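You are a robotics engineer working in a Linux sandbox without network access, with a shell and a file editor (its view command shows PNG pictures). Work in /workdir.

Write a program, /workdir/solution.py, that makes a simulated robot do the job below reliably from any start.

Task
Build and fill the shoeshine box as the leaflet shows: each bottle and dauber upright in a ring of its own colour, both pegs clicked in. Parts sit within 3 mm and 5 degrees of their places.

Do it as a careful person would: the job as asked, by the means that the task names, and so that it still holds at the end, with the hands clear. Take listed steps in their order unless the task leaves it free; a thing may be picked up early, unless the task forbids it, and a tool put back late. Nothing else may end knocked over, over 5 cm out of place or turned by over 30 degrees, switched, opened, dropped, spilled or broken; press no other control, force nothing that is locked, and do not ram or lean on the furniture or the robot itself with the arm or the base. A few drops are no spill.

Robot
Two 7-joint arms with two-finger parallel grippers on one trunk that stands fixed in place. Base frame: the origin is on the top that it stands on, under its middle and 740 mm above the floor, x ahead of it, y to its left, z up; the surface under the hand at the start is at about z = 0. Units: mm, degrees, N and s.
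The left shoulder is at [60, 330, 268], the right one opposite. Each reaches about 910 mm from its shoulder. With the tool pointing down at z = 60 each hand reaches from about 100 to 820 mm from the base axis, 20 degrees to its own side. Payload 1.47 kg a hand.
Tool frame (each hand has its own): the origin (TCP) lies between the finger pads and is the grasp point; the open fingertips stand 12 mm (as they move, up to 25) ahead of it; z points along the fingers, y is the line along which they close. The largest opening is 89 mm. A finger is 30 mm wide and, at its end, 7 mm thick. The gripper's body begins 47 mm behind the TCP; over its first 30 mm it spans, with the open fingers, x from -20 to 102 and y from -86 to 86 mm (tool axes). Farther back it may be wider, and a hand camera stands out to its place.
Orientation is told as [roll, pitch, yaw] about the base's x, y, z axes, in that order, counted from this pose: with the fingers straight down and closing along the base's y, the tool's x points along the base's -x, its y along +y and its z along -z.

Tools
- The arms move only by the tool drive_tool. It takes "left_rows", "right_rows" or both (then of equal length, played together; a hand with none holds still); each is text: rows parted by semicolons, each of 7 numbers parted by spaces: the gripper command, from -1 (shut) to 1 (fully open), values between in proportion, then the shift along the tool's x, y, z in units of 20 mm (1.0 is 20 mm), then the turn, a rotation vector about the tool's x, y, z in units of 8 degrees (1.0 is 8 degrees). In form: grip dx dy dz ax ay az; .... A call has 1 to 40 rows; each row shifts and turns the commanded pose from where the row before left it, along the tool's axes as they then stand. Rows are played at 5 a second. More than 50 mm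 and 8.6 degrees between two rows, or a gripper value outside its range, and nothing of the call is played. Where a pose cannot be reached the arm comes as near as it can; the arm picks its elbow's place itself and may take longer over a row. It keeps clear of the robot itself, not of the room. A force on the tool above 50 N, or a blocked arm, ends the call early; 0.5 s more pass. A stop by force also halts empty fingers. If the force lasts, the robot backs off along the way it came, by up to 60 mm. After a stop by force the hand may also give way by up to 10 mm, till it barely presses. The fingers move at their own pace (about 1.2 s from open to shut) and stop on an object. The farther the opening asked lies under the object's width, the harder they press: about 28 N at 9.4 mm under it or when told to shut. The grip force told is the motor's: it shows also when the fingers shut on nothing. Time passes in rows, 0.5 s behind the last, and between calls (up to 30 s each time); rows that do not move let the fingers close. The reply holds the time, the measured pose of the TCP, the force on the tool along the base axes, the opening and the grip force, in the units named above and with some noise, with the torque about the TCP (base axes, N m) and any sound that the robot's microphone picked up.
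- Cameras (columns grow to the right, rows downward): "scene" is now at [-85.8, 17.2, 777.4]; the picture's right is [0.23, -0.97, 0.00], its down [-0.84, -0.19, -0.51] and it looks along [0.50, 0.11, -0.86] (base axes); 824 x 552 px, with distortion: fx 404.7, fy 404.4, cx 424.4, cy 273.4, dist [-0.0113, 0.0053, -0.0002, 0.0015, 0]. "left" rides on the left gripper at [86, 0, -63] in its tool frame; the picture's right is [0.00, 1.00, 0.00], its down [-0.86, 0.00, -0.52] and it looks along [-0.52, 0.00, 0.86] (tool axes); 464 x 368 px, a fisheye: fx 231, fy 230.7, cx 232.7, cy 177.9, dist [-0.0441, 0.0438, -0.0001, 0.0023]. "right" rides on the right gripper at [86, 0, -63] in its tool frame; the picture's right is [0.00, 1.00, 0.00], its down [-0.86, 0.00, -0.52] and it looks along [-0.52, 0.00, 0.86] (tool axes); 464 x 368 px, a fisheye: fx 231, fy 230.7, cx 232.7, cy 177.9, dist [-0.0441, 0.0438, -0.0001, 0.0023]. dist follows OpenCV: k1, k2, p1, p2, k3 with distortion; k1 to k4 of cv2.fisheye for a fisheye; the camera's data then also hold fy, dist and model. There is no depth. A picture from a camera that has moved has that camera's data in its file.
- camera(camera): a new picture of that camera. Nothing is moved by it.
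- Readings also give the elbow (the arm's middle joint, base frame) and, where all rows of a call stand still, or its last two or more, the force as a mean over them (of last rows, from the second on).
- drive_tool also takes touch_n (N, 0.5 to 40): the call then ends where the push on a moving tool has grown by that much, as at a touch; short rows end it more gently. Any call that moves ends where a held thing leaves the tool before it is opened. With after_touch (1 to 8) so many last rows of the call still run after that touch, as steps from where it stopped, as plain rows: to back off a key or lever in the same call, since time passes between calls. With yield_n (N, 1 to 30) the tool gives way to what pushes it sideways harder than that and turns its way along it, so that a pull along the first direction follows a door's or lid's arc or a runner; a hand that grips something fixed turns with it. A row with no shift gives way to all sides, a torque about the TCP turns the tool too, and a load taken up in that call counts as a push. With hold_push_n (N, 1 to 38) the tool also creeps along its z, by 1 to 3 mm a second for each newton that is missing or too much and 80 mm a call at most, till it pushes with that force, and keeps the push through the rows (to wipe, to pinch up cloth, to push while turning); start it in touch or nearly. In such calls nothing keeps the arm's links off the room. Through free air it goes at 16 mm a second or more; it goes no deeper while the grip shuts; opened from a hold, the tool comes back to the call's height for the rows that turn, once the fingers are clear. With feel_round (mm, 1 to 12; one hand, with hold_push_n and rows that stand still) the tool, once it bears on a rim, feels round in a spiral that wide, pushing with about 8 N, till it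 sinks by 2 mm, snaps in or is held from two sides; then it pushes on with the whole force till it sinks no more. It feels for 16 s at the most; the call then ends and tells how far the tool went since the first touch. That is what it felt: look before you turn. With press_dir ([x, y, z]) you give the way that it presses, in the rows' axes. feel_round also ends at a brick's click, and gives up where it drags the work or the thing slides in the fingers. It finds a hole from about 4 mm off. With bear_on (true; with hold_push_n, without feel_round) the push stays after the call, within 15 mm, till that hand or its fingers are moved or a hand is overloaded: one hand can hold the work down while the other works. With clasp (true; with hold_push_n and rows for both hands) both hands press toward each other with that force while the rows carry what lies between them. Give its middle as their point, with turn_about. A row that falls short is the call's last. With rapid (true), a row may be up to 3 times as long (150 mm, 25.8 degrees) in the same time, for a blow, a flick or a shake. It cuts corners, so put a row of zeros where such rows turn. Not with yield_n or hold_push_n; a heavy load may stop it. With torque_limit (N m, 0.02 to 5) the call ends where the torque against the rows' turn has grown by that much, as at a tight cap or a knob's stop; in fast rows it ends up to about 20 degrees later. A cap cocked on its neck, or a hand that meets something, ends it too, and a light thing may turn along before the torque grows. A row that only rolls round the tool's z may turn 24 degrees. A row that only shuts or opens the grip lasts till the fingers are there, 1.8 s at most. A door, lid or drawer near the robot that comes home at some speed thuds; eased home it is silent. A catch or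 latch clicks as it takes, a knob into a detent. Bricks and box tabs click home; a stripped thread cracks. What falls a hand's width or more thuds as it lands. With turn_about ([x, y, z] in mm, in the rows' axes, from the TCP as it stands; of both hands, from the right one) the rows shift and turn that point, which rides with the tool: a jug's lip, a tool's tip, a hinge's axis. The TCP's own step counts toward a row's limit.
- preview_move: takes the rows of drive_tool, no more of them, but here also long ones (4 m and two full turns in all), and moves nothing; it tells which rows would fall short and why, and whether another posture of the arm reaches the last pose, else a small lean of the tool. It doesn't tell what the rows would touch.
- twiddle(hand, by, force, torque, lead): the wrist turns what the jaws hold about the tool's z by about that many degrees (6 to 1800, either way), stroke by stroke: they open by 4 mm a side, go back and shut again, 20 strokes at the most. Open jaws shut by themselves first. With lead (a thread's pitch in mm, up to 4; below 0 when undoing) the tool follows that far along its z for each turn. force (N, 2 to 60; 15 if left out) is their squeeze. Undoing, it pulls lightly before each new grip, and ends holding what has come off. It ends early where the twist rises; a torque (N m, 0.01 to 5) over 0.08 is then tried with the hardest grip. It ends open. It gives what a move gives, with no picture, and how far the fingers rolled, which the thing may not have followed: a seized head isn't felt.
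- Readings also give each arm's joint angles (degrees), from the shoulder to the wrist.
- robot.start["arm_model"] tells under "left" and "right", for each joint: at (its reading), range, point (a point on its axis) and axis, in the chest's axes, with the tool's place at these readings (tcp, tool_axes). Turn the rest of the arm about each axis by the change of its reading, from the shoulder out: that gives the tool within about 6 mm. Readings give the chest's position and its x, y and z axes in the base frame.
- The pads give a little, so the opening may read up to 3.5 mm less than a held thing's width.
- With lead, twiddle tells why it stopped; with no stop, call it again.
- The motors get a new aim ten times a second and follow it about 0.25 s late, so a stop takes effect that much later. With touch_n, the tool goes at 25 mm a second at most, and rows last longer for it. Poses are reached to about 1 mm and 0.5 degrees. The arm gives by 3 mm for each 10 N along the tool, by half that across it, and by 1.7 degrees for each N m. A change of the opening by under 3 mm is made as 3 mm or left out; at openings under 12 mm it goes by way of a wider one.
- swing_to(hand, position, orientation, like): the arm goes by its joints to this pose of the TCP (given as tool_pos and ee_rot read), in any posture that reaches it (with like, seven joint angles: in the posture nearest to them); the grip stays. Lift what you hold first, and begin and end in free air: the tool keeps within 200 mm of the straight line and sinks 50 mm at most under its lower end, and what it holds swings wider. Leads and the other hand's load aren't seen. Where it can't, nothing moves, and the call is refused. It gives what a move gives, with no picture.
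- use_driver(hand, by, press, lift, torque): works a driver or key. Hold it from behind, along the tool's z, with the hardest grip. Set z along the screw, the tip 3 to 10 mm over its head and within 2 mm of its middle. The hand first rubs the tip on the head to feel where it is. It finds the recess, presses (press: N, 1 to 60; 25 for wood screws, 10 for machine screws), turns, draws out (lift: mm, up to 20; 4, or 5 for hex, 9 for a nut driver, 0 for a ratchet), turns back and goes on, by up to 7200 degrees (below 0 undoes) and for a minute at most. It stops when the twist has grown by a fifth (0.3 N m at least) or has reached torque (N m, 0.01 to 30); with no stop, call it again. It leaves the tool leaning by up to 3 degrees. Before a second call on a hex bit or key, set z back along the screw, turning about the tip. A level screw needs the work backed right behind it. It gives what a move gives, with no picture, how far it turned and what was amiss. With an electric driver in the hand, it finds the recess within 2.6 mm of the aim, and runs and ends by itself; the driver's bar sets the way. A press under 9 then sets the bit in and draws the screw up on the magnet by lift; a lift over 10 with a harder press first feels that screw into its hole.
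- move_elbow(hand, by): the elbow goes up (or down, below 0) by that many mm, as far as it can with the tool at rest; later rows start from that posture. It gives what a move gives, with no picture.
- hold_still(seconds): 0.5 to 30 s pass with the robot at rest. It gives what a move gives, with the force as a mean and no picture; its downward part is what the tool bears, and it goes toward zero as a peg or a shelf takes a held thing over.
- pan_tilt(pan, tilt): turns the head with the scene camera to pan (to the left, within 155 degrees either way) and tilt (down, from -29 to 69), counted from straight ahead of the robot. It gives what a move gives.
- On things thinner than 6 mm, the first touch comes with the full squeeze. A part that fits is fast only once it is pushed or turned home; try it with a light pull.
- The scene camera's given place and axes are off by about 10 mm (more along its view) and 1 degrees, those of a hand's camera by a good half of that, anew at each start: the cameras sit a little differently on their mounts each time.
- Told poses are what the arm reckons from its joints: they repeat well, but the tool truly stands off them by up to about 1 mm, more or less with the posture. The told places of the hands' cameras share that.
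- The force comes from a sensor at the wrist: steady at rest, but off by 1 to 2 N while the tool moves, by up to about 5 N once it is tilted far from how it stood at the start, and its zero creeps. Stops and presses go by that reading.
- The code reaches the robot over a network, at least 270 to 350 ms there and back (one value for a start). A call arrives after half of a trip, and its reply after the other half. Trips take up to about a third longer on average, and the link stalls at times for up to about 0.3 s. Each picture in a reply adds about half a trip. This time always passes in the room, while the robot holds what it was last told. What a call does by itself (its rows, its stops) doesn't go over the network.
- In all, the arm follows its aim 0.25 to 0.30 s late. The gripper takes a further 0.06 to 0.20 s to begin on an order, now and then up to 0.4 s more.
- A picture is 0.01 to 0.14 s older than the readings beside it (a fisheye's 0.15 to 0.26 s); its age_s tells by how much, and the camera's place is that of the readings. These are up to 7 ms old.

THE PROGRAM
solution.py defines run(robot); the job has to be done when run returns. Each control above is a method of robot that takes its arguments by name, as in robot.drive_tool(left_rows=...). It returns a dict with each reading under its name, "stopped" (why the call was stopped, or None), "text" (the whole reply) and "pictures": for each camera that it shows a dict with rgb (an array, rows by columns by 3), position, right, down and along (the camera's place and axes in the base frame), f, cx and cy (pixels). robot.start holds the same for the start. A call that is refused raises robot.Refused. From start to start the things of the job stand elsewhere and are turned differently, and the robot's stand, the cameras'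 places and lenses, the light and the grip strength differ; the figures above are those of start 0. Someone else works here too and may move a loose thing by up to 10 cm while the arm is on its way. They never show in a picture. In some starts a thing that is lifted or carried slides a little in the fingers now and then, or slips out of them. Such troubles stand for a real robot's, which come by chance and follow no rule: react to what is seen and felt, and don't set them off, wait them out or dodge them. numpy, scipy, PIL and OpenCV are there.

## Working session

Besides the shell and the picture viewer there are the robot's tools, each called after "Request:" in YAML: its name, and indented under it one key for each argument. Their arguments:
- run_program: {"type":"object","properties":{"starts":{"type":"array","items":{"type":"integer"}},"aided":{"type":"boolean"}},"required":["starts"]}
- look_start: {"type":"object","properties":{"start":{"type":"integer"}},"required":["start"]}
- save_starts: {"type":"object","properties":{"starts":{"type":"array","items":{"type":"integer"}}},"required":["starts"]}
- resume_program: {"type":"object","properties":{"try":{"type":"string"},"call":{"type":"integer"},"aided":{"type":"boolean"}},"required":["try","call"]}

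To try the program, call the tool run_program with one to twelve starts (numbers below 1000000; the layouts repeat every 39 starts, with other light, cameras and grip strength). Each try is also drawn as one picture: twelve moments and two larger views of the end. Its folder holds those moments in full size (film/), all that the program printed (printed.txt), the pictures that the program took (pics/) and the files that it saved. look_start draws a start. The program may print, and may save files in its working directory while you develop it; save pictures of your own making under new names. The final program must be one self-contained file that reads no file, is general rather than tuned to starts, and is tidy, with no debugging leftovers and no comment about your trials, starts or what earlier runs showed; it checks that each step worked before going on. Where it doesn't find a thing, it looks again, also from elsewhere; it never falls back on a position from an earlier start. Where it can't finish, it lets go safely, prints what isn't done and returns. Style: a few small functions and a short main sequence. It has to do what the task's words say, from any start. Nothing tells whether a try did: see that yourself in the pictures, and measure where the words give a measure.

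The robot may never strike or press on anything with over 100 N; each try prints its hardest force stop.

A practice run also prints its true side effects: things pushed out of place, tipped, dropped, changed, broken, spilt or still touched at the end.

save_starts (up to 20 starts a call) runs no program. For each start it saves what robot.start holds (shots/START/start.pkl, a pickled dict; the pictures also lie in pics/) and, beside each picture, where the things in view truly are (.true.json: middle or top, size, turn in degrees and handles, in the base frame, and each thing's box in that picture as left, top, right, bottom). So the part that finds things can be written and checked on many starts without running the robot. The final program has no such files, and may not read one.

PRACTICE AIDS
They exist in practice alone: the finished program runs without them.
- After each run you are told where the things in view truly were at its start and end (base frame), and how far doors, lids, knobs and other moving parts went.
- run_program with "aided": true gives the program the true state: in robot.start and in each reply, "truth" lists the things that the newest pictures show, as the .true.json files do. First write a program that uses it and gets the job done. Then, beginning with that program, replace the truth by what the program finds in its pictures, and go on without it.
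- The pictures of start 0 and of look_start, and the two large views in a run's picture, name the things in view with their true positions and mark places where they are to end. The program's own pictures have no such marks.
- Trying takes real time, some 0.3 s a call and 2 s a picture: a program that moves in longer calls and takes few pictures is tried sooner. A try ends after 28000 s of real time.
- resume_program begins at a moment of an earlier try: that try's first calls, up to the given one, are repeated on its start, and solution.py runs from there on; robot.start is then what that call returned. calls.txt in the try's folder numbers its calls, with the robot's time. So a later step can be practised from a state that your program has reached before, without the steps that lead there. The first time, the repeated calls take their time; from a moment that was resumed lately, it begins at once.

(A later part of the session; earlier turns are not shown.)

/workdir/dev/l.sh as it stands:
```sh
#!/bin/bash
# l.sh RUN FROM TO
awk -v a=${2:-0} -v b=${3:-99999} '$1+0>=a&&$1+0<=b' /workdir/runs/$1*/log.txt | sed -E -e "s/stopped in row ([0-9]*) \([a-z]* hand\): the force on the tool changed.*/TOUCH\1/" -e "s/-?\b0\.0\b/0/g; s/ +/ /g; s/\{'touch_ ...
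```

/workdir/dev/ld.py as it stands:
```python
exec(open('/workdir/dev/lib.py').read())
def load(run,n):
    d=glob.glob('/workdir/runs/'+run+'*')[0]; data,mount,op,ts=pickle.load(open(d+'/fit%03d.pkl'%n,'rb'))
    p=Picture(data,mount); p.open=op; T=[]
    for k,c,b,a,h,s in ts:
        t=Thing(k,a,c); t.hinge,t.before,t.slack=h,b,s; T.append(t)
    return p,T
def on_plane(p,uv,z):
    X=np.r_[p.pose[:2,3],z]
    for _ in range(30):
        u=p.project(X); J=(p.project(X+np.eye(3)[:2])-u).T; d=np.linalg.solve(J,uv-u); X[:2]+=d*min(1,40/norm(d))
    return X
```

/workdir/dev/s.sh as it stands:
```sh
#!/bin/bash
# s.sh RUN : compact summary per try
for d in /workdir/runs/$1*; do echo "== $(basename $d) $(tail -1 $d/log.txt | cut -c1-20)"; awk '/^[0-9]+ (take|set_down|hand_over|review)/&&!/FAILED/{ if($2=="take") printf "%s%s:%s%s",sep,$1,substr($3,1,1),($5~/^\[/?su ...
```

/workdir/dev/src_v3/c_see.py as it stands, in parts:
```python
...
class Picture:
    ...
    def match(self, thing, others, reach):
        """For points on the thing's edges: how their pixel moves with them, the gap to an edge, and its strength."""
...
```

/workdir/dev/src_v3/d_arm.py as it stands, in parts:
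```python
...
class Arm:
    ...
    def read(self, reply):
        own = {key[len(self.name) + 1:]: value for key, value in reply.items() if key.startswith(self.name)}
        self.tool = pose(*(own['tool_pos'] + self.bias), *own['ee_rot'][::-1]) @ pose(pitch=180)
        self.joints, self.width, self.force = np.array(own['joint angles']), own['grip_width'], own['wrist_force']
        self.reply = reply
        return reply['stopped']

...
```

```bash
cd /workdir; dev/s.sh 029; W=170 dev/l.sh 029_start1/ 36 120 2>/dev/null || true; ls runs | grep 029
```

```text
== 029_start1 END 452 real 876 {'s
36:rboa!! 90:rboa 121:lpla 145:lbro-b 168:lbla-b 189:lred-b 211:lblu-b 233:lbro-d 255:lblu-d 277:lbla-d 297:lred-d 324:rbar! 367:rpeg 392:rpeg 422:rres
== 029_start12 END 584 real 1422 {'
37:rboa 62:rboa 92:lpla 115:lblu-b 136:lred-b
      146 l {} z304.7 F [0.2 0.8 0.0] M [-0.11, 0.02, 0.03] w 0.0 {'heard': 'thud'} stopped in row 3 (left hand): the held thing left the tool; the commanded pose is now the
   146 put FAILED stopped in row 3 (left hand): the held thing left the tool; the commanded pose is now the measured one
 146:REVIEW
   178 search12 red bottle q0.82 [189.5 415.0 18.4]  err[-0.5 -0.0 0.4] tilt91/90 15s
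   198 search3 red bottle q0.71 [189.4 414.7 18.1]  err[-0.6 -0.3 0.1] tilt91/90 4s
 198:lbla-b
      209 l {} z305.8 F [0.4 0.5 -0.9] M [-0.11, 0.09, 0.0] w 0.0 {'heard': 'thud'} stopped in row 3 (left hand): the held thing left the tool; the commanded pose is now the
   209 put FAILED stopped in row 3 (left hand): the held thing left the tool; the commanded pose is now the measured one
 209:REVIEW
   241 search12 black bottle q0.82 [349.0 309.5 18.3]  err[-1.0 0.5 0.3] tilt90/90 17s
   259 search3 black bottle q0.71 [348.8 309.2 18.0]  err[-1.2 0.2 0.0] tilt91/90 4s
   259 search12 red bottle q0.80 [189.7 415.2 18.5]  err[-0.3 0.2 0.5] tilt91/90 16s
   279 search3 red bottle q0.75 [189.3 414.6 18.0]  err[-0.7 -0.4 0.0] tilt91/90 4s
 279:lbro-b 301:lbla-b 308:SET_DOWN 323:rbla-b 350:lred-b
   353 take FAILED out of reach
 353:lred-b 360:SET_DOWN 371:lred-b 393:lred-d 415:lbro-d 435:lbla-d 458:lblu-d 482:rbar 506:rpeg 533:rpeg 560:rres
== 029_start16 END 485 real 961 {'d
38:rboa 63:rboa! 110:lpla 133:lred-b 154:lbla-b 175:lbro-b 194:lblu-b 215:lbro-d 237:lred-d 264:rblu-d 291:lbla-d! 347:rbar! 391:rpeg 419:rpeg 459:rres
== 029_start19 END 436 real 746 {'d
37:rboa 61:rboa! 98:rpla 121:rred-b 142:rblu-b 167:lbla-b 189:lbro-b 216:rbla-d 237:rred-d 259:rbro-d 281:rblu-d 302:rbar!! 360:rpeg 386:rpeg 413:rres
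029_start1
029_start12
029_start16
029_start19
```

```bash
cd /workdir; awk '$1+0>=36&&$1+0<=118' runs/029_start1/log.txt | sed -E -e "s/stopped in row ([0-9]*) \([a-z]* hand\): the force on the tool changed.*/TOUCH\1/" -e "s/-?\b0\.0\b/0/g; s/ +/ /g; s/\{'touch_n': /t/; s/\}//" | cut -c1-170
```

```text
36 take right board [288.8 -341.5 57.0] twist-87 lean0 w8
 42 fit1 board [-0.3 0 -0.6 0 0 0] q0.98 err[-1.5 -1.5 -0.6] 0
 43 r t5 z56.0 F [0 -0.2 -0.1] M [0.03, 0, 0] w 24.3 
 43 lower 0
 44 fingers 0 -> 8.1 
44 put right board
 50 fit1 board [-0.1 0.8 -0.1 -1.3 -0.4 0.5] q0.76 err[-0.6 -2.6 -0.6] -0.1
 50 fit1 frame [-0.1 0.5 0.7 0 0 -0.1] q0.78 err[-1.1 -1.9 0.7] -0.5
 52 fit1 board [0 -0.1 0.2 0.2 -0.1 0] q0.66 err[-0.8 -2.7 -0.3] -0.5
 52 fit1 board [0.1 -0.2 0.8 0.3 -5.7 0.2] q0.61 err[-0.1 -2.5 -0.9] -0.7
 52 fit1 board [0.2 -0.3 0.6 0.5 7.4 -0.1] q0.77 err[-0.8 -2.5 -0.7] -0.4
 52 fit1 board [0 -1.4 -0.1 -0.1 -1.2 0.8] q0.62 err[1.8 -0.9 0.4] -1.3
 52 fit1 board [0.2 0 -0.1 -0.9 2.9 -1.3] q0.60 err[-2.9 -3.5 0.3] 1.0
 52 fit1 board [0.1 -1.9 -0.5 -0.2 -2.8 1.1] q0.41 err[2.7 -0.1 1.0] -1.7
 52 fit1 board [0 -0.2 0 -0.1 0.1 0.1] q0.33 err[-5.0 -3.7 0.9] -0.5
 52 fit1 board [0 -0.8 -0.2 -0.1 0 -0.1] q0.84 err[-0.8 -2.0 -7.8] -0.4
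 52 fit1 board [0 -1.0 0.4 0.2 -2.4 0.6] q0.82 err[0.2 -1.5 -8.4] -1.1
 52 fit1 board [0.2 -0.9 0.1 -0.6 3.9 -0.4] q0.84 err[-1.5 -2.2 -8.2] 0
 52 fit1 board [0.1 -0.8 0 -0.3 -0.7 1.7] q0.60 err[2.0 -1.4 -7.7] -2.2
 52 fit1 board [0 0.2 0.2 0 1.1 -0.2] q0.27 err[-3.5 -3.7 -7.8] -0.3
 52 fit1 board [-0.1 -2.3 -0.4 -0.4 -2.9 1.4] q0.33 err[2.4 0.2 -7.1] -2.0
 52 fit1 board [0 -0.2 0 0 -0.3 0.2] q0.34 err[-5.2 -3.6 -7.0] -0.6
 52 fit2 frame [-0.1 0 0.4 0 0 0] q0.72 err[-1.0 -1.9 1.2] -0.5
 53 r t5 z125.2 F [-2.7 0.7 -0.3] M [0.05, 0.06, 0.1] w 8.1 
 54 r t3 z124.7 F [0.5 0.5 -1.0] M [0.02, 0.1, 0.06] w 8.1 TOUCH2
 54 lower 11.5
 55 r {'hold_push_n': 4 z114.1 F [-1.0 2.9 1.4] M [0.19, 0.27, 0] w 8.1 
 57 r t4 z113.4 F [2.3 -2.1 -0.4] M [-0.02, 0.19, -0.2] w 8.1 TOUCH3
 58 r t6 z112.8 F [1.0 0.6 -2.9] M [0.04, 0.02, 0.01] w 8.1 TOUCH3
58 insert None [0.4 -0.7 41.3 0.2 0 0.1]
 65 fit1 board [0.1 0.1 -0.3 0 -0.6 -0.1] q0.84 err[-1.2 -2.1 -7.9] tilt1/4
 65 fit1 frame [1.4 -1.9 -0.1 0 0 0.4] q0.75 err[-1.2 -2.4 1.0] -0.3
 67 fit1 board [0.1 0 -0.2 0 0 0] q0.85 err[-0.3 -2.0 -8.2] tilt0/5
 67 fit2 frame [-0.1 -0.1 0.1 0 0 0] q0.77 err[-1.1 -2.2 1.1] -0.3
 68 r t5 z124.5 F [-2.0 0.7 -0.7] M [0.07, 0.09, 0.1] w 8.1 
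 69 r t3 z124.0 F [0 0.8 -1.7] M [0.04, 0.02, 0.02] w 8.1 TOUCH3
 69 lower 11.5
 70 r {'hold_push_n': 4 z114.0 F [-0.7 0.6 0] M [0.09, 0.04, -0.04] w 8.1 
 72 r t4 z112.5 F [1.1 -0.5 -1.1] M [0.02, 0.08, -0.08] w 8.1 TOUCH2
 73 r t6 z111.7 F [0.2 -1.0 -3.3] M [0.04, 0.23, -0.04] w 8.1 TOUCH4
73 insert None [0.5 -0.4 40.8 0 -0.4 0.1]
 80 fit1 board [0.1 0.3 -0.4 -0.9 0 0.1] q0.76 err[-0.1 -2.3 -7.7] tilt1/4
 80 fit1 frame [0.5 -1.2 -0.1 0 0 -0.2] q0.80 err[-1.7 -1.8 1.0] -0.5
 82 fit1 board [0 -0.1 -0.2 0.3 0 0] q0.71 err[-0.2 -2.1 -7.3] tilt0/4
 82 fit2 frame [-0.1 0.1 -0.1 0 0 0] q0.77 err[-1.6 -1.9 0.9] -0.5
 83 r t5 z125.3 F [2.4 -1.2 -0.6] M [0, -0.04, 0.08] w 8.1 
 84 r t3 z118.5 F [0.4 -0.3 -0.8] M [0.03, 0, -0.01] w 8.1 TOUCH7
 84 lower 5.2
 85 r {'hold_push_n': 4 z111.6 F [0 -0.2 -0.5] M [0.02, 0.01, 0.01] w 8.1 
 87 r t4 z70.0 F [0.6 0.5 -0.1] M [-0.03, 0.05, 0.05] w 8.1 TOUCH16
 88 fit1 board [0.1 -0.1 -1.1 0.9 0.8 0.3] q0.80 err[-0.1 -2.6 -7.0] 0.2
 88 fit1 frame [1.8 -0.8 -0.2 0 0 0] q0.79 err[-1.3 -1.7 0.7] 0.3
88 insert True [-1.1 -0.1 1.2 -0.3 0.8 -0.1]
 89 fingers 16 -> 15.9 
90 take right board [238.7 -341.6 59.1] twist94 lean-15 w8
 96 fit1 board [1.2 -1.1 -0.3 0 0 0] q0.92 err[-0.1 -2.4 -0.3] 0.1
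 97 r t5 z58.3 F [0 -0.5 0] M [0.07, 0.01, 0.01] w 24.0 
 97 lower 0.5
 98 fingers 0 -> 8.1 
98 put right board
 105 fit1 board [-0.1 1.2 0.4 -0.8 -1.0 -0.1] q0.98 err[1.2 -0.7 -0.6] 0.5
 105 fit1 frame [-0.6 -0.9 -0.5 0 0 0.1] q0.89 err[-0.7 -0.8 0.3] 0.4
 107 fit1 board [-0.1 0 0.2 -0.1 -1.0 -0.1] q0.94 err[1.2 -1.3 -0.7] 0.6
 107 fit2 frame [0 -0.1 0.1 0 0 0.1] q0.80 err[-0.6 -0.7 0.3] 0.4
 108 r t5 z120.0 F [3.2 -0.2 0] M [0.06, -0.12, -0.1] w 8.1 
 109 r t3 z118.2 F [0.9 -0.3 -0.7] M [-0.02, -0.2, -0.01] w 8.1 TOUCH3
 109 lower 10.2
 110 r {'hold_push_n': 4 z111.5 F [1.0 -0.3 -0.2] M [-0.05, 0, -0.06] w 8.1 
 112 r t4 z84.9 F [1.3 0.9 -1.5] M [0.05, -0.15, -0.02] w 8.1 TOUCH12
 113 r t6 z65.2 F [-0.1 0.7 2.7] M [0.05, -0.37, -0.03] w 8.1 
 114 fit1 board [0 0 -0.2 -0.4 -0.4 0.1] q0.94 err[0.5 -0.2 -1.2] 0.4
 114 fit1 frame [-0.3 1.2 0.1 0 0 -0.4] q0.30 err[0.4 -0.9 0.5] -0.2
114 insert True [0.9 -1.0 -0.6 -0.2 0.5 0.5]
 115 fingers 16 -> 15.9 
```

```bash
cd /workdir; cat dev/g.py; python3 dev/g.py 029_start1 50 52 65 88
```

```text
exec(open('/workdir/dev/ld.py').read())
ims=[]
for n in sys.argv[2:]:
    p,T=load(sys.argv[1],int(n)); im=overlay(p,[t for t in T if t.slack],T).copy(); cv2.putText(im,n,(10,30),0,1,(255,255,0),2); ims.append(im if len(sys.argv)<5 else cv2.resize(im,None,fx=.66,fy=.66,interpolation=cv2.INTER_AREA))
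save('a',grid(ims,min(len(ims),2 if len(ims)<5 else 3)))Traceback (most recent call last):
  File "/workdir/dev/g.py", line 4, in <module>
    p,T=load(sys.argv[1],int(n)); im=overlay(p,[t for t in T if t.slack],T).copy(); cv2.putText(im,n,(10,30),0,1,(255,255,0),2); ims.append(im if len(sys.argv)<5 else cv2.resize(im,None,fx=.66,fy=.66,interpolation=cv2.INTER_AREA))
        ~~~~^^^^^^^^^^^^^^^^^^^^
  File "<string>", line 3, in load
FileNotFoundError: [Errno 2] No such file or directory: '/workdir/runs/029_start12/fit050.pkl'
```

View /workdir/v/a.png

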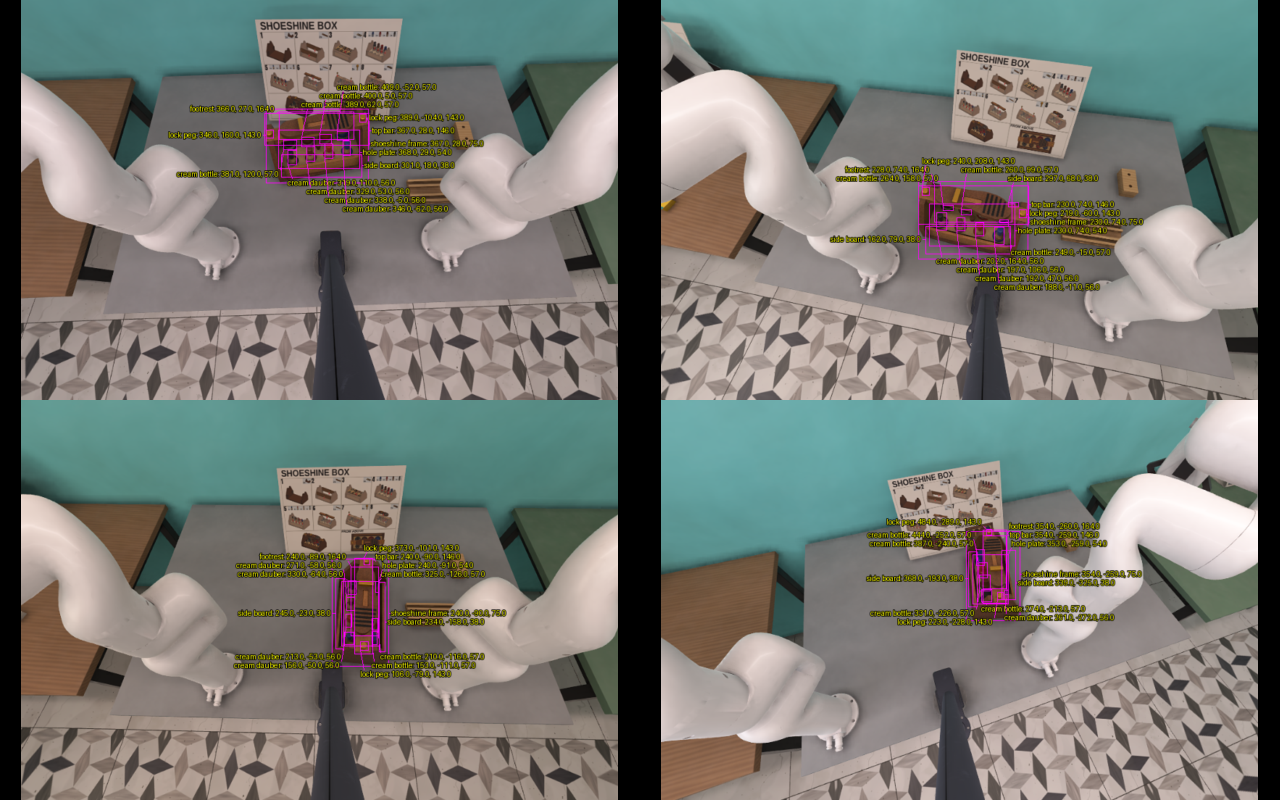

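```bash
cd /workdir; cat dev/ld.py; sed -i 's#glob.glob(\(.*\))\[0\]#sorted(glob.glob(\1))[0]#' dev/ld.py; cat > dev/l.sh <<'EOF'
#!/bin/bash
# l.sh RUN FROM TO
d=/workdir/runs/$1; [ -d $d ] || d=$(ls -d /workdir/runs/$1* | head -1)
awk -v a=${2:-0} -v b=${3:-99999} '$1+0>=a&&$1+0<=b' $d/log.txt | sed -E -e "s/stopped in row ([0-9]*) \([a-z]* hand\): the force on the tool changed.*/TOUCH\1/" -e "s/-?\b0\.0\b/0/g; s/ +/ /g; s/\{'touch_n': /t/; s/\}//" | cut -c1-${W:-200}
EOF
python3 dev/g.py 029_start1 50 52 65 88
```

```text
exec(open('/workdir/dev/lib.py').read())
def load(run,n):
    d=glob.glob('/workdir/runs/'+run+'*')[0]; data,mount,op,ts=pickle.load(open(d+'/fit%03d.pkl'%n,'rb'))
    p=Picture(data,mount); p.open=op; T=[]
    for k,c,b,a,h,s in ts:
        t=Thing(k,a,c); t.hinge,t.before,t.slack=h,b,s; T.append(t)
    return p,T
def on_plane(p,uv,z):
    X=np.r_[p.pose[:2,3],z]
    for _ in range(30):
        u=p.project(X); J=(p.project(X+np.eye(3)[:2])-u).T; d=np.linalg.solve(J,uv-u); X[:2]+=d*min(1,40/norm(d))
    return X
```

View /workdir/v/a.png

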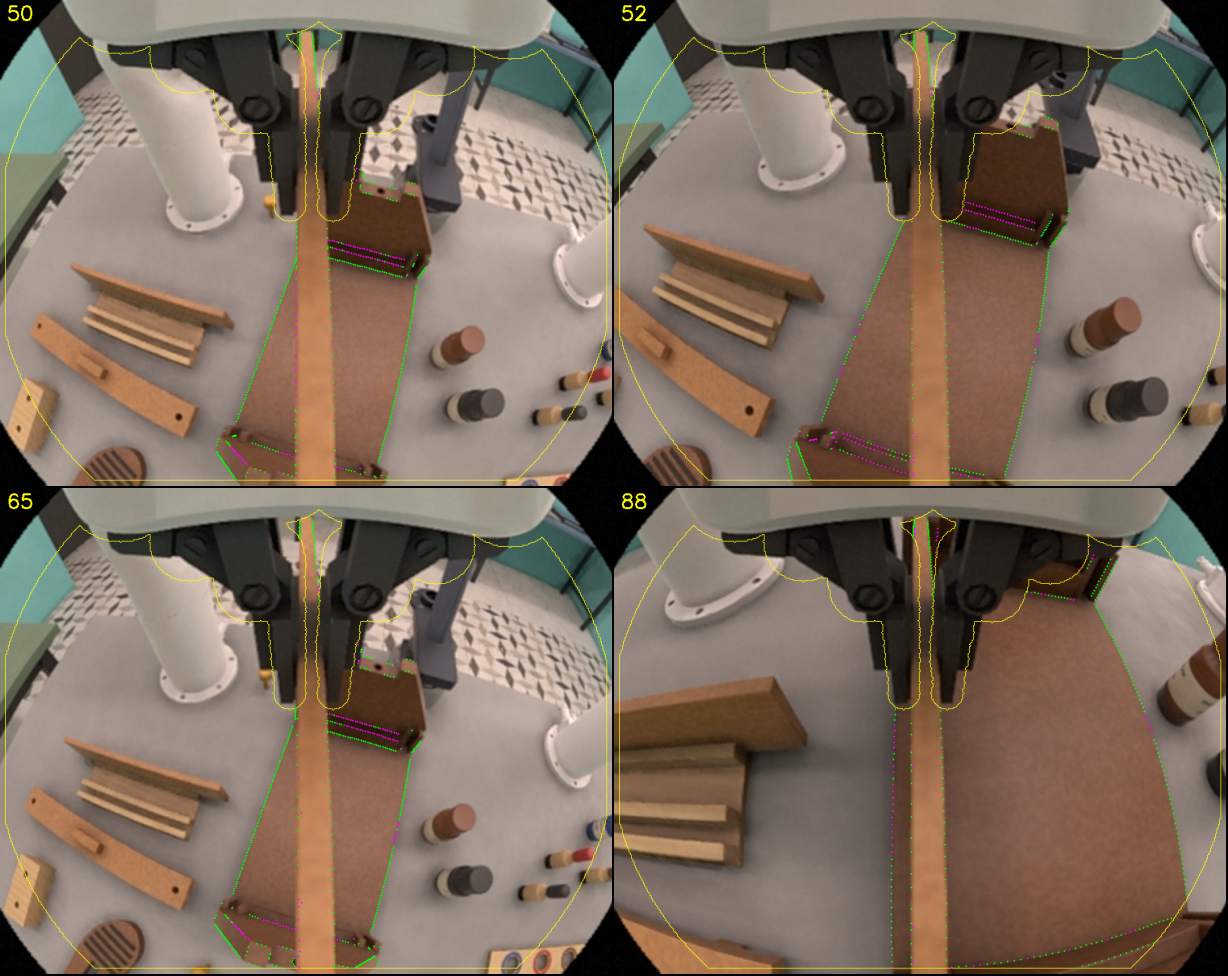

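```bash
cd /workdir; cat > dev/h1.py <<'EOF'
import glob,re,numpy as np
for f in sorted(glob.glob('/workdir/runs/02[2-9]*/log.txt')):
    L=open(f).read().split('\n'); held=None; seen=set()
    for l in L:
        m=re.match(r'(\d+) (put|set_down|hand_over) (left|right) (.*)',l)
        if m: held=m.group(4).strip(); first=True
        if re.match(r'\d+ (take|review)',l): held=None
        m=re.match(r'\s+(\d+) fit1 (.*?) \[(.*?)\] q(\S+) err\[(.*?)\](.*)',l)
        if m and held and m.group(2)==held and m.group(1) not in seen:
            seen.add(m.group(1)); d=np.array(m.group(3).split(),float); e=np.array(m.group(5).split(),float)
            if abs(d[:3]).max()>2.2 or abs(d[3:5]).max()>3.5 or abs(e).max()>3.5: print(f.split('/')[-2],'F' if first else ' ',l.strip()[:120])
            first=False
EOF
python3 dev/h1.py | head -90
```

```text
023_start0 F 174 fit1 plate [0.2 0.0 -0.1 0.0 0.0 0.1] q0.97 err[1.6 1.2 26.3] 0.1
023_start0   176 fit1 plate [0.0 -0.0 0.0 -0.0 -0.0 -0.0] q0.97 err[2.3 1.1 26.5] 0.2
023_start0   186 fit1 plate [0.0 -0.0 0.0 0.0 -0.0 -0.0] q0.96 err[2.1 1.5 27.1] 0.0
023_start0   197 fit1 plate [0.0 -0.0 0.0 -0.2 -0.0 0.0] q0.97 err[1.8 1.5 25.8] 0.1
023_start0   205 fit1 plate [-0.6 0.0 0.0 -1.0 8.8 -0.2] q0.94 err[-0.1 -2.0 11.3] 0.2
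023_start0   207 fit1 plate [-0.0 0.0 0.0 0.0 -0.0 0.0] q0.97 err[2.4 0.7 26.5] -0.5
023_start0   215 fit1 plate [-1.6 -2.5 -0.1 1.5 -1.6 0.7] q0.33 err[1.3 2.2 14.2] -0.5
023_start0   217 fit1 plate [0.0 -0.0 0.0 -0.0 -0.0 0.0] q0.96 err[1.6 1.2 26.1] 0.0
023_start0   225 fit1 plate [1.0 0.0 -0.5 0.9 -1.1 0.2] q0.31 err[-0.6 0.4 11.6] -1.0
023_start0   227 fit1 plate [-0.0 0.0 -0.0 0.0 -0.0 -0.0] q0.98 err[2.0 1.0 26.2] 0.3
024_start0 F 174 fit1 plate [-0.7 0.6 0.4 0.0 0.0 0.1] q0.96 err[2.3 0.9 26.6] -0.1
024_start0   176 fit1 plate [0.0 -0.0 0.0 -0.0 0.0 -0.0] q0.96 err[2.3 1.4 26.3] -0.5
024_start0   188 fit1 plate [0.0 0.0 -0.0 0.0 -0.0 -0.0] q0.97 err[1.8 1.0 26.3] 0.4
024_start0   199 fit1 plate [-0.0 0.0 0.0 0.0 -0.0 -0.0] q0.97 err[1.9 1.5 26.9] 0.0
024_start0   210 fit1 plate [-0.0 -0.0 0.0 0.0 -0.0 -0.0] q0.97 err[1.8 1.0 26.4] -0.3
024_start0   221 fit1 plate [-0.0 -0.0 0.0 0.0 -0.0 -0.0] q0.97 err[2.3 1.2 25.9] 0.0
024_start0   253 fit1 blue dauber [-1.2 -0.1 0.0 0.4 -4.2 0.0] q0.33 err[-3.1 -1.8 -1.1]
024_start0   264 fit1 blue dauber [-0.9 0.1 -1.4 0.3 4.3 -0.0] q0.46 err[2.5 0.2 -2.4]
024_start0   331 fit1 bar [-0.2 0.0 0.2 0.2 2.0 0.0] q0.65 err[1.4 0.6 5.1] 0.1
024_start0   378 fit1 peg [-0.1 -0.1 0.1 0.3 -0.1 -0.0] q0.46 err[3.2 4.6 1.4]
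024_start0   451 fit1 rest [-4.2 -0.0 -3.2 -0.0 -0.2 0.1] q0.73 err[3.6 -0.1 0.4] 0.5
024_start0   473 fit1 rest [0.2 -0.7 1.8 -0.7 -1.4 0.4] q0.42 err[1.3 0.5 8.5] 0.7
024_start0   482 fit1 rest [-1.3 0.6 3.0 -0.5 -1.0 -0.5] q0.48 err[1.6 -1.0 7.7] 1.1
024_start0   484 fit1 rest [-0.3 0.1 -0.1 0.1 -1.0 0.2] q0.49 err[1.2 -0.7 4.1] 0.6
024_start0   490 fit1 rest [0.1 0.4 1.0 0.2 -0.7 0.1] q0.42 err[2.6 -0.2 8.7] 0.5
024_start0   498 fit1 rest [-0.4 0.6 0.0 -0.4 -1.0 0.6] q0.40 err[4.3 0.7 9.0] 0.1
024_start0   500 fit1 rest [-0.2 -0.2 -1.1 0.8 -1.4 0.5] q0.59 err[1.8 0.0 5.7] -0.7
024_start0   506 fit1 rest [-0.3 0.4 1.0 0.2 -2.3 -0.4] q0.66 err[1.3 -0.7 5.0] -0.3
024_start0   508 fit1 rest [0.0 -0.0 -0.0 0.2 -0.0 0.1] q0.63 err[1.7 0.2 4.9] -0.3
024_start0   514 fit1 rest [-0.5 0.0 -0.2 -0.2 -2.3 -0.0] q0.62 err[1.4 -0.4 4.7] -0.0
024_start0   516 fit1 rest [-0.1 -0.0 0.1 -0.2 -0.3 0.1] q0.61 err[2.3 0.0 4.5] -0.0
024_start0   522 fit1 rest [-1.2 0.0 -0.7 0.5 -5.2 -0.1] q0.68 err[0.3 -0.6 11.9] -0.4
024_start0   524 fit1 rest [-0.0 -0.2 -0.5 -0.0 -0.8 0.2] q0.62 err[1.7 -0.6 3.7] -0.5
025_start1 F 409 fit1 plate [0.3 1.6 -0.4 -0.0 0.1 -0.1] q0.96 err[2.6 -1.4 26.1] 0.1
025_start1   411 fit1 plate [0.0 0.0 0.0 0.0 0.0 -0.0] q0.97 err[1.7 -1.3 26.8] -0.5
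025_start12 F 409 fit1 plate [0.2 -0.6 -0.1 -0.1 -0.0 0.0] q0.94 err[-1.1 2.5 25.0] -0.3
025_start12   411 fit1 plate [0.0 -0.0 -0.0 0.0 -0.0 -0.0] q0.96 err[-1.5 3.2 26.1] -0.3
027_start12 F 276 fit1 board [0.1 -0.8 0.2 0.3 -1.2 0.5] q0.37 err[0.6 -3.1 5.2] -0.4
029_start1   65 fit1 board [0.1 0.1 -0.3 0.0 -0.6 -0.1] q0.84 err[-1.2 -2.1 -7.9] tilt1/4
029_start1   67 fit1 board [0.1 0.0 -0.2 -0.0 -0.0 0.0] q0.85 err[-0.3 -2.0 -8.2] tilt0/5
029_start1   80 fit1 board [0.1 0.3 -0.4 -0.9 0.0 0.1] q0.76 err[-0.1 -2.3 -7.7] tilt1/4
029_start1   82 fit1 board [0.0 -0.1 -0.2 0.3 -0.0 0.0] q0.71 err[-0.2 -2.1 -7.3] tilt0/4
029_start1   88 fit1 board [0.1 -0.1 -1.1 0.9 0.8 0.3] q0.80 err[-0.1 -2.6 -7.0] 0.2
029_start1 F 182 fit1 black bottle [2.1 0.5 2.4 -0.0 -1.0 -0.0] q0.73 err[-1.5 -0.3 3.2] tilt1/0
029_start1 F 337 fit1 bar [0.3 -1.1 2.8 0.2 -0.2 0.6] q0.76 err[-1.2 -2.1 -0.2] -0.1
029_start1 F 436 fit1 rest [0.1 2.7 0.2 -0.0 -0.3 0.4] q0.85 err[-0.0 -3.4 1.0] -0.6
029_start16 F 306 fit1 black dauber [2.8 0.2 2.7 0.4 1.8 -0.2] q0.59 err[-0.2 -2.3 3.0] tilt2/1
029_start16   334 fit1 black dauber [1.1 0.1 2.3 -0.2 -4.3 0.1] q0.61 err[-1.6 -2.0 3.0] tilt4/6
029_start16 F 361 fit1 bar [0.9 0.6 5.3 -0.2 -0.1 -0.1] q0.88 err[-0.4 -0.2 -0.0] 0.4
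```

```bash
cd /workdir; W=150 dev/l.sh 029_start16 69 109 | grep -v 'fit1 board.*q0.[2-5]'; echo; W=150 dev/l.sh 029_start19 68 97| grep -v 'fit1 board.*q0.[2-5]'
```

```text
 69 fit1 board [-0.3 0.8 -0.1 0 0 -0.1] q0.73 err[-0.5 0.6 -0.1] -0.1
 70 r t5 z57.9 F [0.5 -0.1 0.4] M [0.04, 0.06, -0.02] w 24.0 
 70 lower -0.6
 71 fingers 0 -> 8.0 
71 put right board
 78 fit1 board [-0.1 -1.0 0.5 -0.1 -2.8 0] q0.85 err[-0.7 -2.8 -0.7] 0.1
 78 fit1 frame [0.7 -0.1 -0.5 0 0 0] q0.81 err[-0.9 -0.2 0.1] 0.2
 80 fit1 board [0 0.1 0.1 0 0.1 0] q0.95 err[-0.2 -2.6 -1.0] 0.2
 80 fit2 frame [-0.2 -0.1 0.2 0 0 0] q0.78 err[-0.9 -0.4 0.3] 0.2
 81 r t5 z118.7 F [0.2 -3.0 -0.4] M [-0.06, 0, -0.05] w 8.0 TOUCH25
 82 r t3 z118.5 F [-0.3 -3.4 0.5] M [-0.2, 0, 0.03] w 8.0 TOUCH2
 82 lower 11.8
 83 r {'hold_push_n': 4 z109.8 F [-3.7 -3.5 2.5] M [0.07, 0.15, -0.12] w 8.0 
 85 r t4 z109.8 F [2.4 -0.3 -1.0] M [-0.03, -0.03, -0.04] w 8.0 TOUCH3
 86 r t6 z110.1 F [3.1 0.4 -1.1] M [0.1, -0.08, 0] w 8.0 TOUCH4
86 insert None [-0.5 -0.1 45.3 0.1 -0.1 0.4]
 94 fit1 board [-0.1 -0.2 0.3 0 -1.4 0.1] q0.96 err[-0.7 -2.1 -1.4] -0.5
 94 fit1 frame [2.1 -1.9 -0.1 0 0 -1.4] q0.82 err[-1.1 -0.7 0.2] 0.3
 96 fit1 board [0 0.1 0 0.1 0.7 -0.1] q0.98 err[-0.8 -2.2 -0.9] tilt1/4
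 96 fit2 frame [0.2 -0.2 0.3 0 0 -0.1] q0.80 err[-0.9 -0.6 0.4] 0.3
 97 r t5 z120.6 F [-1.4 -3.6 -0.8] M [-0.01, 0.1, 0.17] w 8.0 
 98 r t3 z119.9 F [0.2 -1.1 -1.1] M [0, 0.03, 0.04] w 8.0 TOUCH3
 98 lower 11.3
 99 r {'hold_push_n': 4 z108.3 F [-4.3 -4.1 4.2] M [0.09, 0.24, -0.08] w 8.0 
 101 r t4 z108.3 F [2.2 0.3 -0.4] M [-0.02, -0.02, 0.01] w 8.0 TOUCH3
 102 r t6 z67.2 F [1.8 2.3 1.9] M [-0.21, -0.01, -0.05] w 8.0 
 103 fit1 board [0 0.2 0.1 -0.1 0.5 -0.1] q0.98 err[-1.1 -1.7 -2.0] -0.4
 103 fit1 frame [0.1 0.1 -0.4 0 0 0.4] q0.62 err[-0.2 -1.4 0] -0.5
103 insert True [0.9 -0.5 2.0 0.2 0.3 0]
 104 fingers 16 -> 16.0 

 68 fingers 0 -> 8.0 
68 put right board
 73 fit1 board [0 0.9 0.2 0.2 -0.6 0.2] q0.75 err[1.6 -0.1 -0.4] -0.1
 73 fit1 frame [-0.7 -0.3 -0.2 0 0 -0.1] q0.79 err[1.1 0 -0.3] 0
 75 fit1 board [0 0 0.2 0 -0.1 0] q0.69 err[1.1 0 -0.3] 0.4
 75 fit1 board [0.1 0 0.5 0 -6.0 0] q0.73 err[1.7 0.1 -0.6] 0.4
 75 fit1 board [0 0 -0.4 0 5.2 0] q0.75 err[0.7 -0.1 0.2] 0.4
 75 fit1 board [0 -0.2 -0.6 0 -0.2 -0.1] q0.68 err[1.1 0.2 -7.5] 0.4
 75 fit1 board [-0.1 -0.3 0 -0.1 -2.9 0.2] q0.60 err[1.9 0.4 -8.0] 0.2
 75 fit1 board [0 -0.1 0 0 -0.2 0.8] q0.16 err[5.3 0.5 -7.0] -0.6
 75 fit2 frame [0.3 -0.1 0 0 0 0] q0.77 err[0.8 0.2 -0.3] 0
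 76 r t5 z117.0 F [2.1 -1.2 -0.3] M [-0.03, -0.07, 0.1] w 8.0 
 77 r t3 z112.3 F [-0.3 -0.1 1.6] M [0.03, 0.08, 0] w 8.0 TOUCH4
 77 lower 7.3
 78 r {'hold_push_n': 4 z107.4 F [-0.9 -4.7 1.9] M [-0.15, 0.05, 0.06] w 8.0 
 80 r t4 z98.9 F [-0.3 0.2 -0.7] M [0.08, -0.06, 0.06] w 8.0 TOUCH6
 81 r t6 z98.9 F [0.3 1.1 -0.1] M [0.09, -0.09, 0.18] w 8.0 TOUCH4
81 insert None [0.1 -0.2 36.6 0.2 -0.4 -0.2]
 87 fit1 board [0 0 0 0 -0.1 0] q0.73 err[0.4 -0.7 -0.6] -0.1
 87 fit1 frame [-0.4 -0.3 0 0 0 0] q0.79 err[0.3 0.6 -0.2] -0.2
 89 fit1 board [0 0 0.2 0 0.1 0] q0.67 err[0.5 -0.5 -0.8] -0.2
 89 fit1 board [0.1 0 0.5 0 -5.7 0] q0.64 err[1.2 -0.4 -0.9] -0.1
 89 fit1 board [0 0 -0.3 0 4.7 0] q0.71 err[0 -0.5 -0.2] -0.2
 89 fit1 board [0 -0.2 -0.4 0 0.2 0] q0.64 err[0.6 -0.3 -8.1] -0.1
 89 fit1 board [0 -0.3 0 -0.1 -0.1 1.0] q0.18 err[4.7 0.2 -7.4] -1.2
 89 fit2 frame [0 0 0.2 0 0 0] q0.76 err[0.4 0.6 0] -0.1
 90 r t5 z117.0 F [1.2 -0.9 0.3] M [0.01, 0.01, 0.08] w 8.0 
 91 r t3 z112.6 F [-0.1 -0.1 0.8] M [0.04, 0.03, 0.03] w 8.0 TOUCH5
 91 lower 7.6
 92 r {'hold_push_n': 4 z106.2 F [-1.0 -4.6 1.7] M [-0.2, 0.04, 0.01] w 8.0 
 94 r t4 z106.5 F [0.6 2.1 -0.5] M [0.17, 0.01, 0.03] w 8.0 TOUCH4
 95 r t6 z63.3 F [0.9 3.2 0.8] M [0.2, -0.04, 0.11] w 8.0 TOUCH17
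 96 fit1 board [0 0 0.2 0 0.2 -0.1] q0.99 err[0.8 -0.2 -0.8] -0.2
 96 fit1 frame [-0.8 0.6 0.7 0 0 -0.1] q0.67 err[0.5 -0.1 0.7] -0.3
96 insert True [0.3 0.5 -0.5 0.3 0 0]
 97 fingers 16 -> 16.0 
```

```bash
cd /workdir; W=130 dev/l.sh 029_start1 330 367; echo; W=130 dev/l.sh 029_start16 353 391; echo; W=130 dev/l.sh 029_start19 308 359
```

```text
 330 fit1 bar [-0.3 0.4 -0.8 0 0 0] q0.97 err[-1.1 -1.0 -0.8] -0.3
 331 r t5 z48.1 F [0 -0.3 1.9] M [0.05, 0.02, -0.01] w 29.2 TOUCH16
 331 lower 2.2
 332 fingers 0 -> 14.0 
332 put right bar
 337 fit1 bar [0.3 -1.1 2.8 0.2 -0.2 0.6] q0.76 err[-1.2 -2.1 -0.2] -0.1
 337 fit1 frame [0.8 -0.2 -0.5 0 0 0] q0.89 err[-1.6 -2.1 0.9] 0.3
 339 fit1 bar [-0.3 0 0.4 -0.1 -0.1 -0.1] q0.80 err[-1.5 -1.8 -0.7] 0.4
 339 fit2 frame [-0.2 0.1 -0.2 0 0 0] q0.90 err[-1.4 -2.1 0.7] 0.3
 340 r t5 z198.9 F [-0.4 -0.3 -0.1] M [0.03, -0.05, -0.01] w 14.0 
 341 r t3 z194.8 F [-0.2 -0.4 0.5] M [0.04, 0.03, -0.02] w 14.0 TOUCH4
 341 lower 7.9
 342 r {'hold_push_n': 4 z190.7 F [-0.4 4.7 1.3] M [0.21, 0, 0.01] w 14.0 
 344 r t4 z186.4 F [-0.2 -0.5 -0.3] M [0.08, -0.03, -0.01] w 14.0 TOUCH4
 345 r t6 z184.3 F [0 0 -0.4] M [0.01, -0.01, -0.01] w 14.0 TOUCH4
 346 r t4 z185.4 F [-0.3 -0.7 -0.1] M [0.02, -0.01, 0] w 14.0 TOUCH5
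 347 r t4 z185.6 F [0 -1.0 -0.1] M [0.07, 0, 0.02] w 14.0 TOUCH5
 348 r t4 z186.8 F [-0.5 -1.2 -0.3] M [0.02, -0.04, 0.02] w 14.0 TOUCH4
 349 r t4 z187.0 F [0.2 -1.1 0] M [-0.01, -0.02, -0.01] w 14.0 TOUCH6
349 insert None [-2.7 0.1 7.0 0 0.1 0]
 355 fit1 bar [-0.3 0 -0.2 -0.1 1.7 0.1] q0.75 err[-1.2 -2.4 -0.3] -0.2
 355 fit1 frame [2.0 0.2 -0.3 0 0 0] q0.88 err[-1.9 -2.0 0.5] 0.3
 357 fit1 bar [-0.2 0 0.2 -0.1 0 -0.1] q0.82 err[-1.4 -1.8 -0.1] 0.5
 357 fit2 frame [-0.5 0.1 0.2 0 0 0] q0.91 err[-1.4 -2.1 0.6] 0.3
 358 r t5 z198.8 F [0 -0.4 -0.2] M [0.06, -0.01, -0.02] w 14.0 TOUCH16
 359 r t3 z198.0 F [-1.2 -0.5 0.4] M [0, -0.04, -0.05] w 14.0 TOUCH2
 359 lower 11.2
 360 r {'hold_push_n': 4 z194.4 F [0.5 1.3 0.6] M [0.06, -0.03, 0.05] w 14.0 
 362 r t4 z184.5 F [-0.2 -0.4 -0.4] M [0.05, -0.03, -0.01] w 14.0 TOUCH7
 363 r t6 z183.8 F [-0.8 -0.5 0.6] M [0.05, -0.15, -0.03] w 14.0 TOUCH4
 364 r t4 z178.8 F [1.7 -0.8 2.9] M [0.03, 0.27, 0.01] w 14.0 
 365 fit1 bar [-0.2 -0.1 -0.4 -0.1 0.7 0] q0.79 err[-1.3 -2.2 -0.2] 0.4
 365 fit1 frame [0.6 -0.6 0.1 0 0 -0.1] q0.80 err[-1.3 -2.2 0.7] 0.4
365 insert True [1.0 0.1 -0.3 0.1 -0.2 0]
 366 fingers 21.6 -> 21.3 
367 take right peg [445.9 -189.8 55.5] twist-5 lean0 w18

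 353 fit1 bar [-0.4 -1.3 -1.0 0 0 -0.1] q0.95 err[-1.0 -0.9 -1.0] 0.1
 354 r t5 z48.1 F [0.4 0 0.6] M [0, 0.08, 0] w 29.6 TOUCH16
 354 lower 2.0
 355 fingers 0 -> 14.0 
355 put right bar
 361 fit1 bar [0.9 0.6 5.3 -0.2 -0.1 -0.1] q0.88 err[-0.4 -0.2 0] 0.4
 361 fit1 frame [-0.8 1.7 -0.4 0 0 0.2] q0.88 err[-1.3 -0.7 0.4] 0.6
 363 fit1 bar [-0.4 -0.1 0.7 0.1 -0.1 0.1] q0.84 err[-0.8 -1.0 -0.5] 0.3
 363 fit2 frame [-0.2 -0.1 0.1 0 0 0] q0.86 err[-1.2 -0.9 0.5] 0.5
 364 r t5 z199.9 F [0.5 0.1 -1.0] M [-0.02, 0.07, -0.01] w 14.0 
 365 r t3 z193.4 F [-0.4 -0.4 0.1] M [0.02, 0.07, 0.02] w 14.0 TOUCH6
 365 lower 5.5
 366 r {'hold_push_n': 4 z189.8 F [5.6 -2.2 3.1] M [0, -0.04, 0.11] w 14.0 
 368 r t4 z187.5 F [1.5 -0.1 -1.6] M [0.05, 0.05, 0.07] w 14.0 TOUCH3
 369 r t6 z187.2 F [0.7 0.3 -1.3] M [-0.05, 0.1, -0.01] w 14.0 TOUCH4
 370 r t4 z188.2 F [-2.2 -1.3 0.9] M [0.09, 0.13, -0.05] w 14.0 TOUCH2
 371 r t4 z188.7 F [-2.5 0.4 -1.1] M [-0.02, 0.17, -0.04] w 14.0 TOUCH3
 372 r t4 z188.9 F [-2.7 0.8 -1.2] M [-0.02, 0.18, -0.05] w 14.0 TOUCH5
 373 r t4 z191.8 F [-0.7 0.8 -1.2] M [-0.01, 0.08, -0.12] w 14.0 TOUCH5
373 insert None [-1.7 -1.3 8.6 0.1 -0.6 -0.5]
 381 fit1 bar [0 0 -1.8 0.1 -0.8 -0.2] q0.74 err[-0.2 -1.7 1.0] 0
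 381 fit1 frame [0 0.9 -0.5 0 0 -0.1] q0.93 err[-0.8 -0.9 0] 0.6
 383 fit1 bar [-0.3 -0.1 1.7 0.4 2.6 0.2] q0.84 err[-1.0 -1.5 -0.4] 0.3
 383 fit2 frame [-0.1 0 0 0 0 -0.1] q0.94 err[-0.8 -1.0 0.1] 0.5
 384 r t5 z200.5 F [0.3 0.2 -0.9] M [-0.03, 0.05, -0.02] w 14.0 
 385 r t3 z193.7 F [-0.2 -0.2 0] M [-0.02, 0.1, -0.02] w 14.0 TOUCH6
 385 lower 5.2
 386 r {'hold_push_n': 4 z187.0 F [6.4 -0.9 1.7] M [-0.12, -0.1, 0.16] w 14.0 
 388 r t4 z182.3 F [0.6 0.1 0.4] M [0.03, 0.06, 0] w 14.0 TOUCH3
 389 fit1 bar [-0.2 0 0.1 -0.1 -0.1 0.1] q0.82 err[-0.8 -1.2 -0.8] 0.5
 389 fit1 frame [0.8 1.3 0.3 0 0 -0.1] q0.62 err[-1.1 -0.5 0.4] 0.4
389 insert True [-0.6 -0.3 -0.7 0.1 0 0]
 390 fingers 21.6 -> 21.2 
391 take right peg [512.8 -301.3 55.5] twist-4 lean0 w18

 308 r t5 z48.0 F [-0.4 0.1 2.7] M [-0.01, 0.01, 0] w 29.6 
 308 lower 1.7
 309 fingers 0 -> 14.1 
309 put right bar
 314 fit1 bar [0.1 -0.3 0.2 0.1 -0.1 -0.1] q0.85 err[1.2 0.3 -0.7] -0.4
 314 fit1 frame [-0.2 -0.3 -0.7 0 0 0.2] q0.77 err[0 -0.1 -0.2] -0.3
 316 fit1 bar [-0.1 0.1 0.2 0 0 -0.1] q0.79 err[0.4 -0.3 -1.6] -0.1
 316 fit2 frame [0 0 -0.4 0 0 0.1] q0.83 err[0 -0.1 -0.5] -0.2
 317 r t5 z193.7 F [-0.8 -0.7 0.7] M [-0.02, -0.19, -0.08] w 14.1 
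 318 r t3 z190.5 F [-1.5 -1.6 -0.7] M [-0.01, 0, -0.17] w 14.1 TOUCH4
 318 lower 8.8
 319 r {'hold_push_n': 4 z183.8 F [0.5 5.4 1.7] M [0.22, -0.08, -0.14] w 14.1 
 321 r t4 z181.4 F [-0.7 -0.9 -0.7] M [-0.02, -0.07, -0.11] w 14.1 TOUCH4
 322 r t6 z181.2 F [-4.4 -2.1 0.6] M [-0.04, -0.06, -0.25] w 14.1 TOUCH2
 323 r t4 z181.4 F [-4.1 -2.9 0.8] M [-0.04, -0.09, -0.16] w 14.1 TOUCH2
 324 r t4 z182.0 F [-5.3 -2.9 1.9] M [0.01, -0.05, 0.01] w 14.1 TOUCH3
 325 r t4 z182.3 F [-1.6 -3.4 -1.1] M [-0.05, -0.07, -0.01] w 14.1 TOUCH2
 326 r t4 z182.2 F [-2.1 -4.4 0.6] M [-0.03, 0.02, 0.03] w 14.1 TOUCH2
326 insert None [-1.1 0.1 7.0 -0.1 -0.1 0]
 332 fit1 bar [-0.1 -0.1 0 0 0.6 0.1] q0.84 err[1.1 0.1 -0.8] -0.1
 332 fit1 frame [0.3 -0.6 0.1 0 0 0.1] q0.82 err[0.9 1.2 -0.4] -0.1
 334 fit1 bar [-0.2 0.1 0.2 0 0 -0.1] q0.80 err[0.6 -0.4 -0.9] -0.1
 334 fit2 frame [-0.1 0.4 0 0 0 0.1] q0.84 err[0.9 0.8 -0.4] 0
 335 r t5 z193.9 F [-0.7 -1.0 1.0] M [-0.06, -0.22, -0.13] w 14.1 
 336 r t3 z190.3 F [-0.7 -1.2 -1.0] M [0.03, 0.03, -0.1] w 14.1 TOUCH4
 336 lower 8.4
 337 r {'hold_push_n': 4 z183.3 F [-0.3 5.2 2.6] M [0.19, -0.09, -0.02] w 14.1 
 339 r t4 z181.8 F [-0.6 0.5 -0.7] M [0.05, -0.07, -0.09] w 14.1 TOUCH3
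 340 r t6 z181.8 F [-4.1 -1.8 0.3] M [-0.04, -0.03, -0.01] w 14.1 TOUCH3
 341 r t4 z182.0 F [-0.8 -3.3 -0.5] M [-0.05, -0.03, 0.04] w 14.1 TOUCH2
 342 r t4 z182.6 F [-1.5 -3.9 -0.2] M [-0.07, 0, 0.05] w 14.1 TOUCH3
 343 r t4 z183.4 F [0 -4.4 -0.4] M [-0.09, -0.03, 0.03] w 14.1 TOUCH3
 344 r t4 z183.3 F [-0.4 -0.3 -0.7] M [0.05, -0.04, 0] w 14.1 TOUCH3
344 insert None [0.7 -0.4 7.6 0 0.1 -0.1]
 350 fit1 bar [-0.1 -0.1 0.1 0 0.8 0] q0.84 err[-0.1 0.3 -1.4] -0.2
 350 fit1 frame [1.5 -1.2 -0.2 0 0 0] q0.81 err[-0.3 1.2 -0.7] -0.1
 352 fit1 bar [-0.2 0.1 0.2 0 0 0] q0.77 err[-0.3 0.3 -0.9] -0.1
 352 fit2 frame [-0.4 0.4 -0.1 0 0 0.1] q0.87 err[0 0.7 -0.8] -0.1
 353 r t5 z194.3 F [-0.2 -0.8 0.2] M [0.01, -0.15, -0.07] w 14.1 
 354 r t3 z193.1 F [-0.8 -1.4 0.4] M [-0.02, -0.1, -0.15] w 14.1 TOUCH3
 354 lower 10.8
 355 r {'hold_push_n': 4 z189.1 F [-0.7 5.2 3.9] M [0.21, 0.13, -0.15] w 14.1 
 357 r t4 z175.7 F [-0.3 -0.1 0.2] M [0.03, -0.29, -0.13] w 14.1 TOUCH6
 358 fit1 bar [0 0 -0.1 0.1 -0.3 0] q0.76 err[0 0.1 -1.1] 0.1
 358 fit1 frame [-0.3 -0.3 0.4 0 0 -0.2] q0.80 err[0.2 0.4 -0.3] -0.1
358 insert True [0.1 0.3 -0.3 -0.1 -0.1 0.2]
 359 fingers 21.6 -> 21.6 
```

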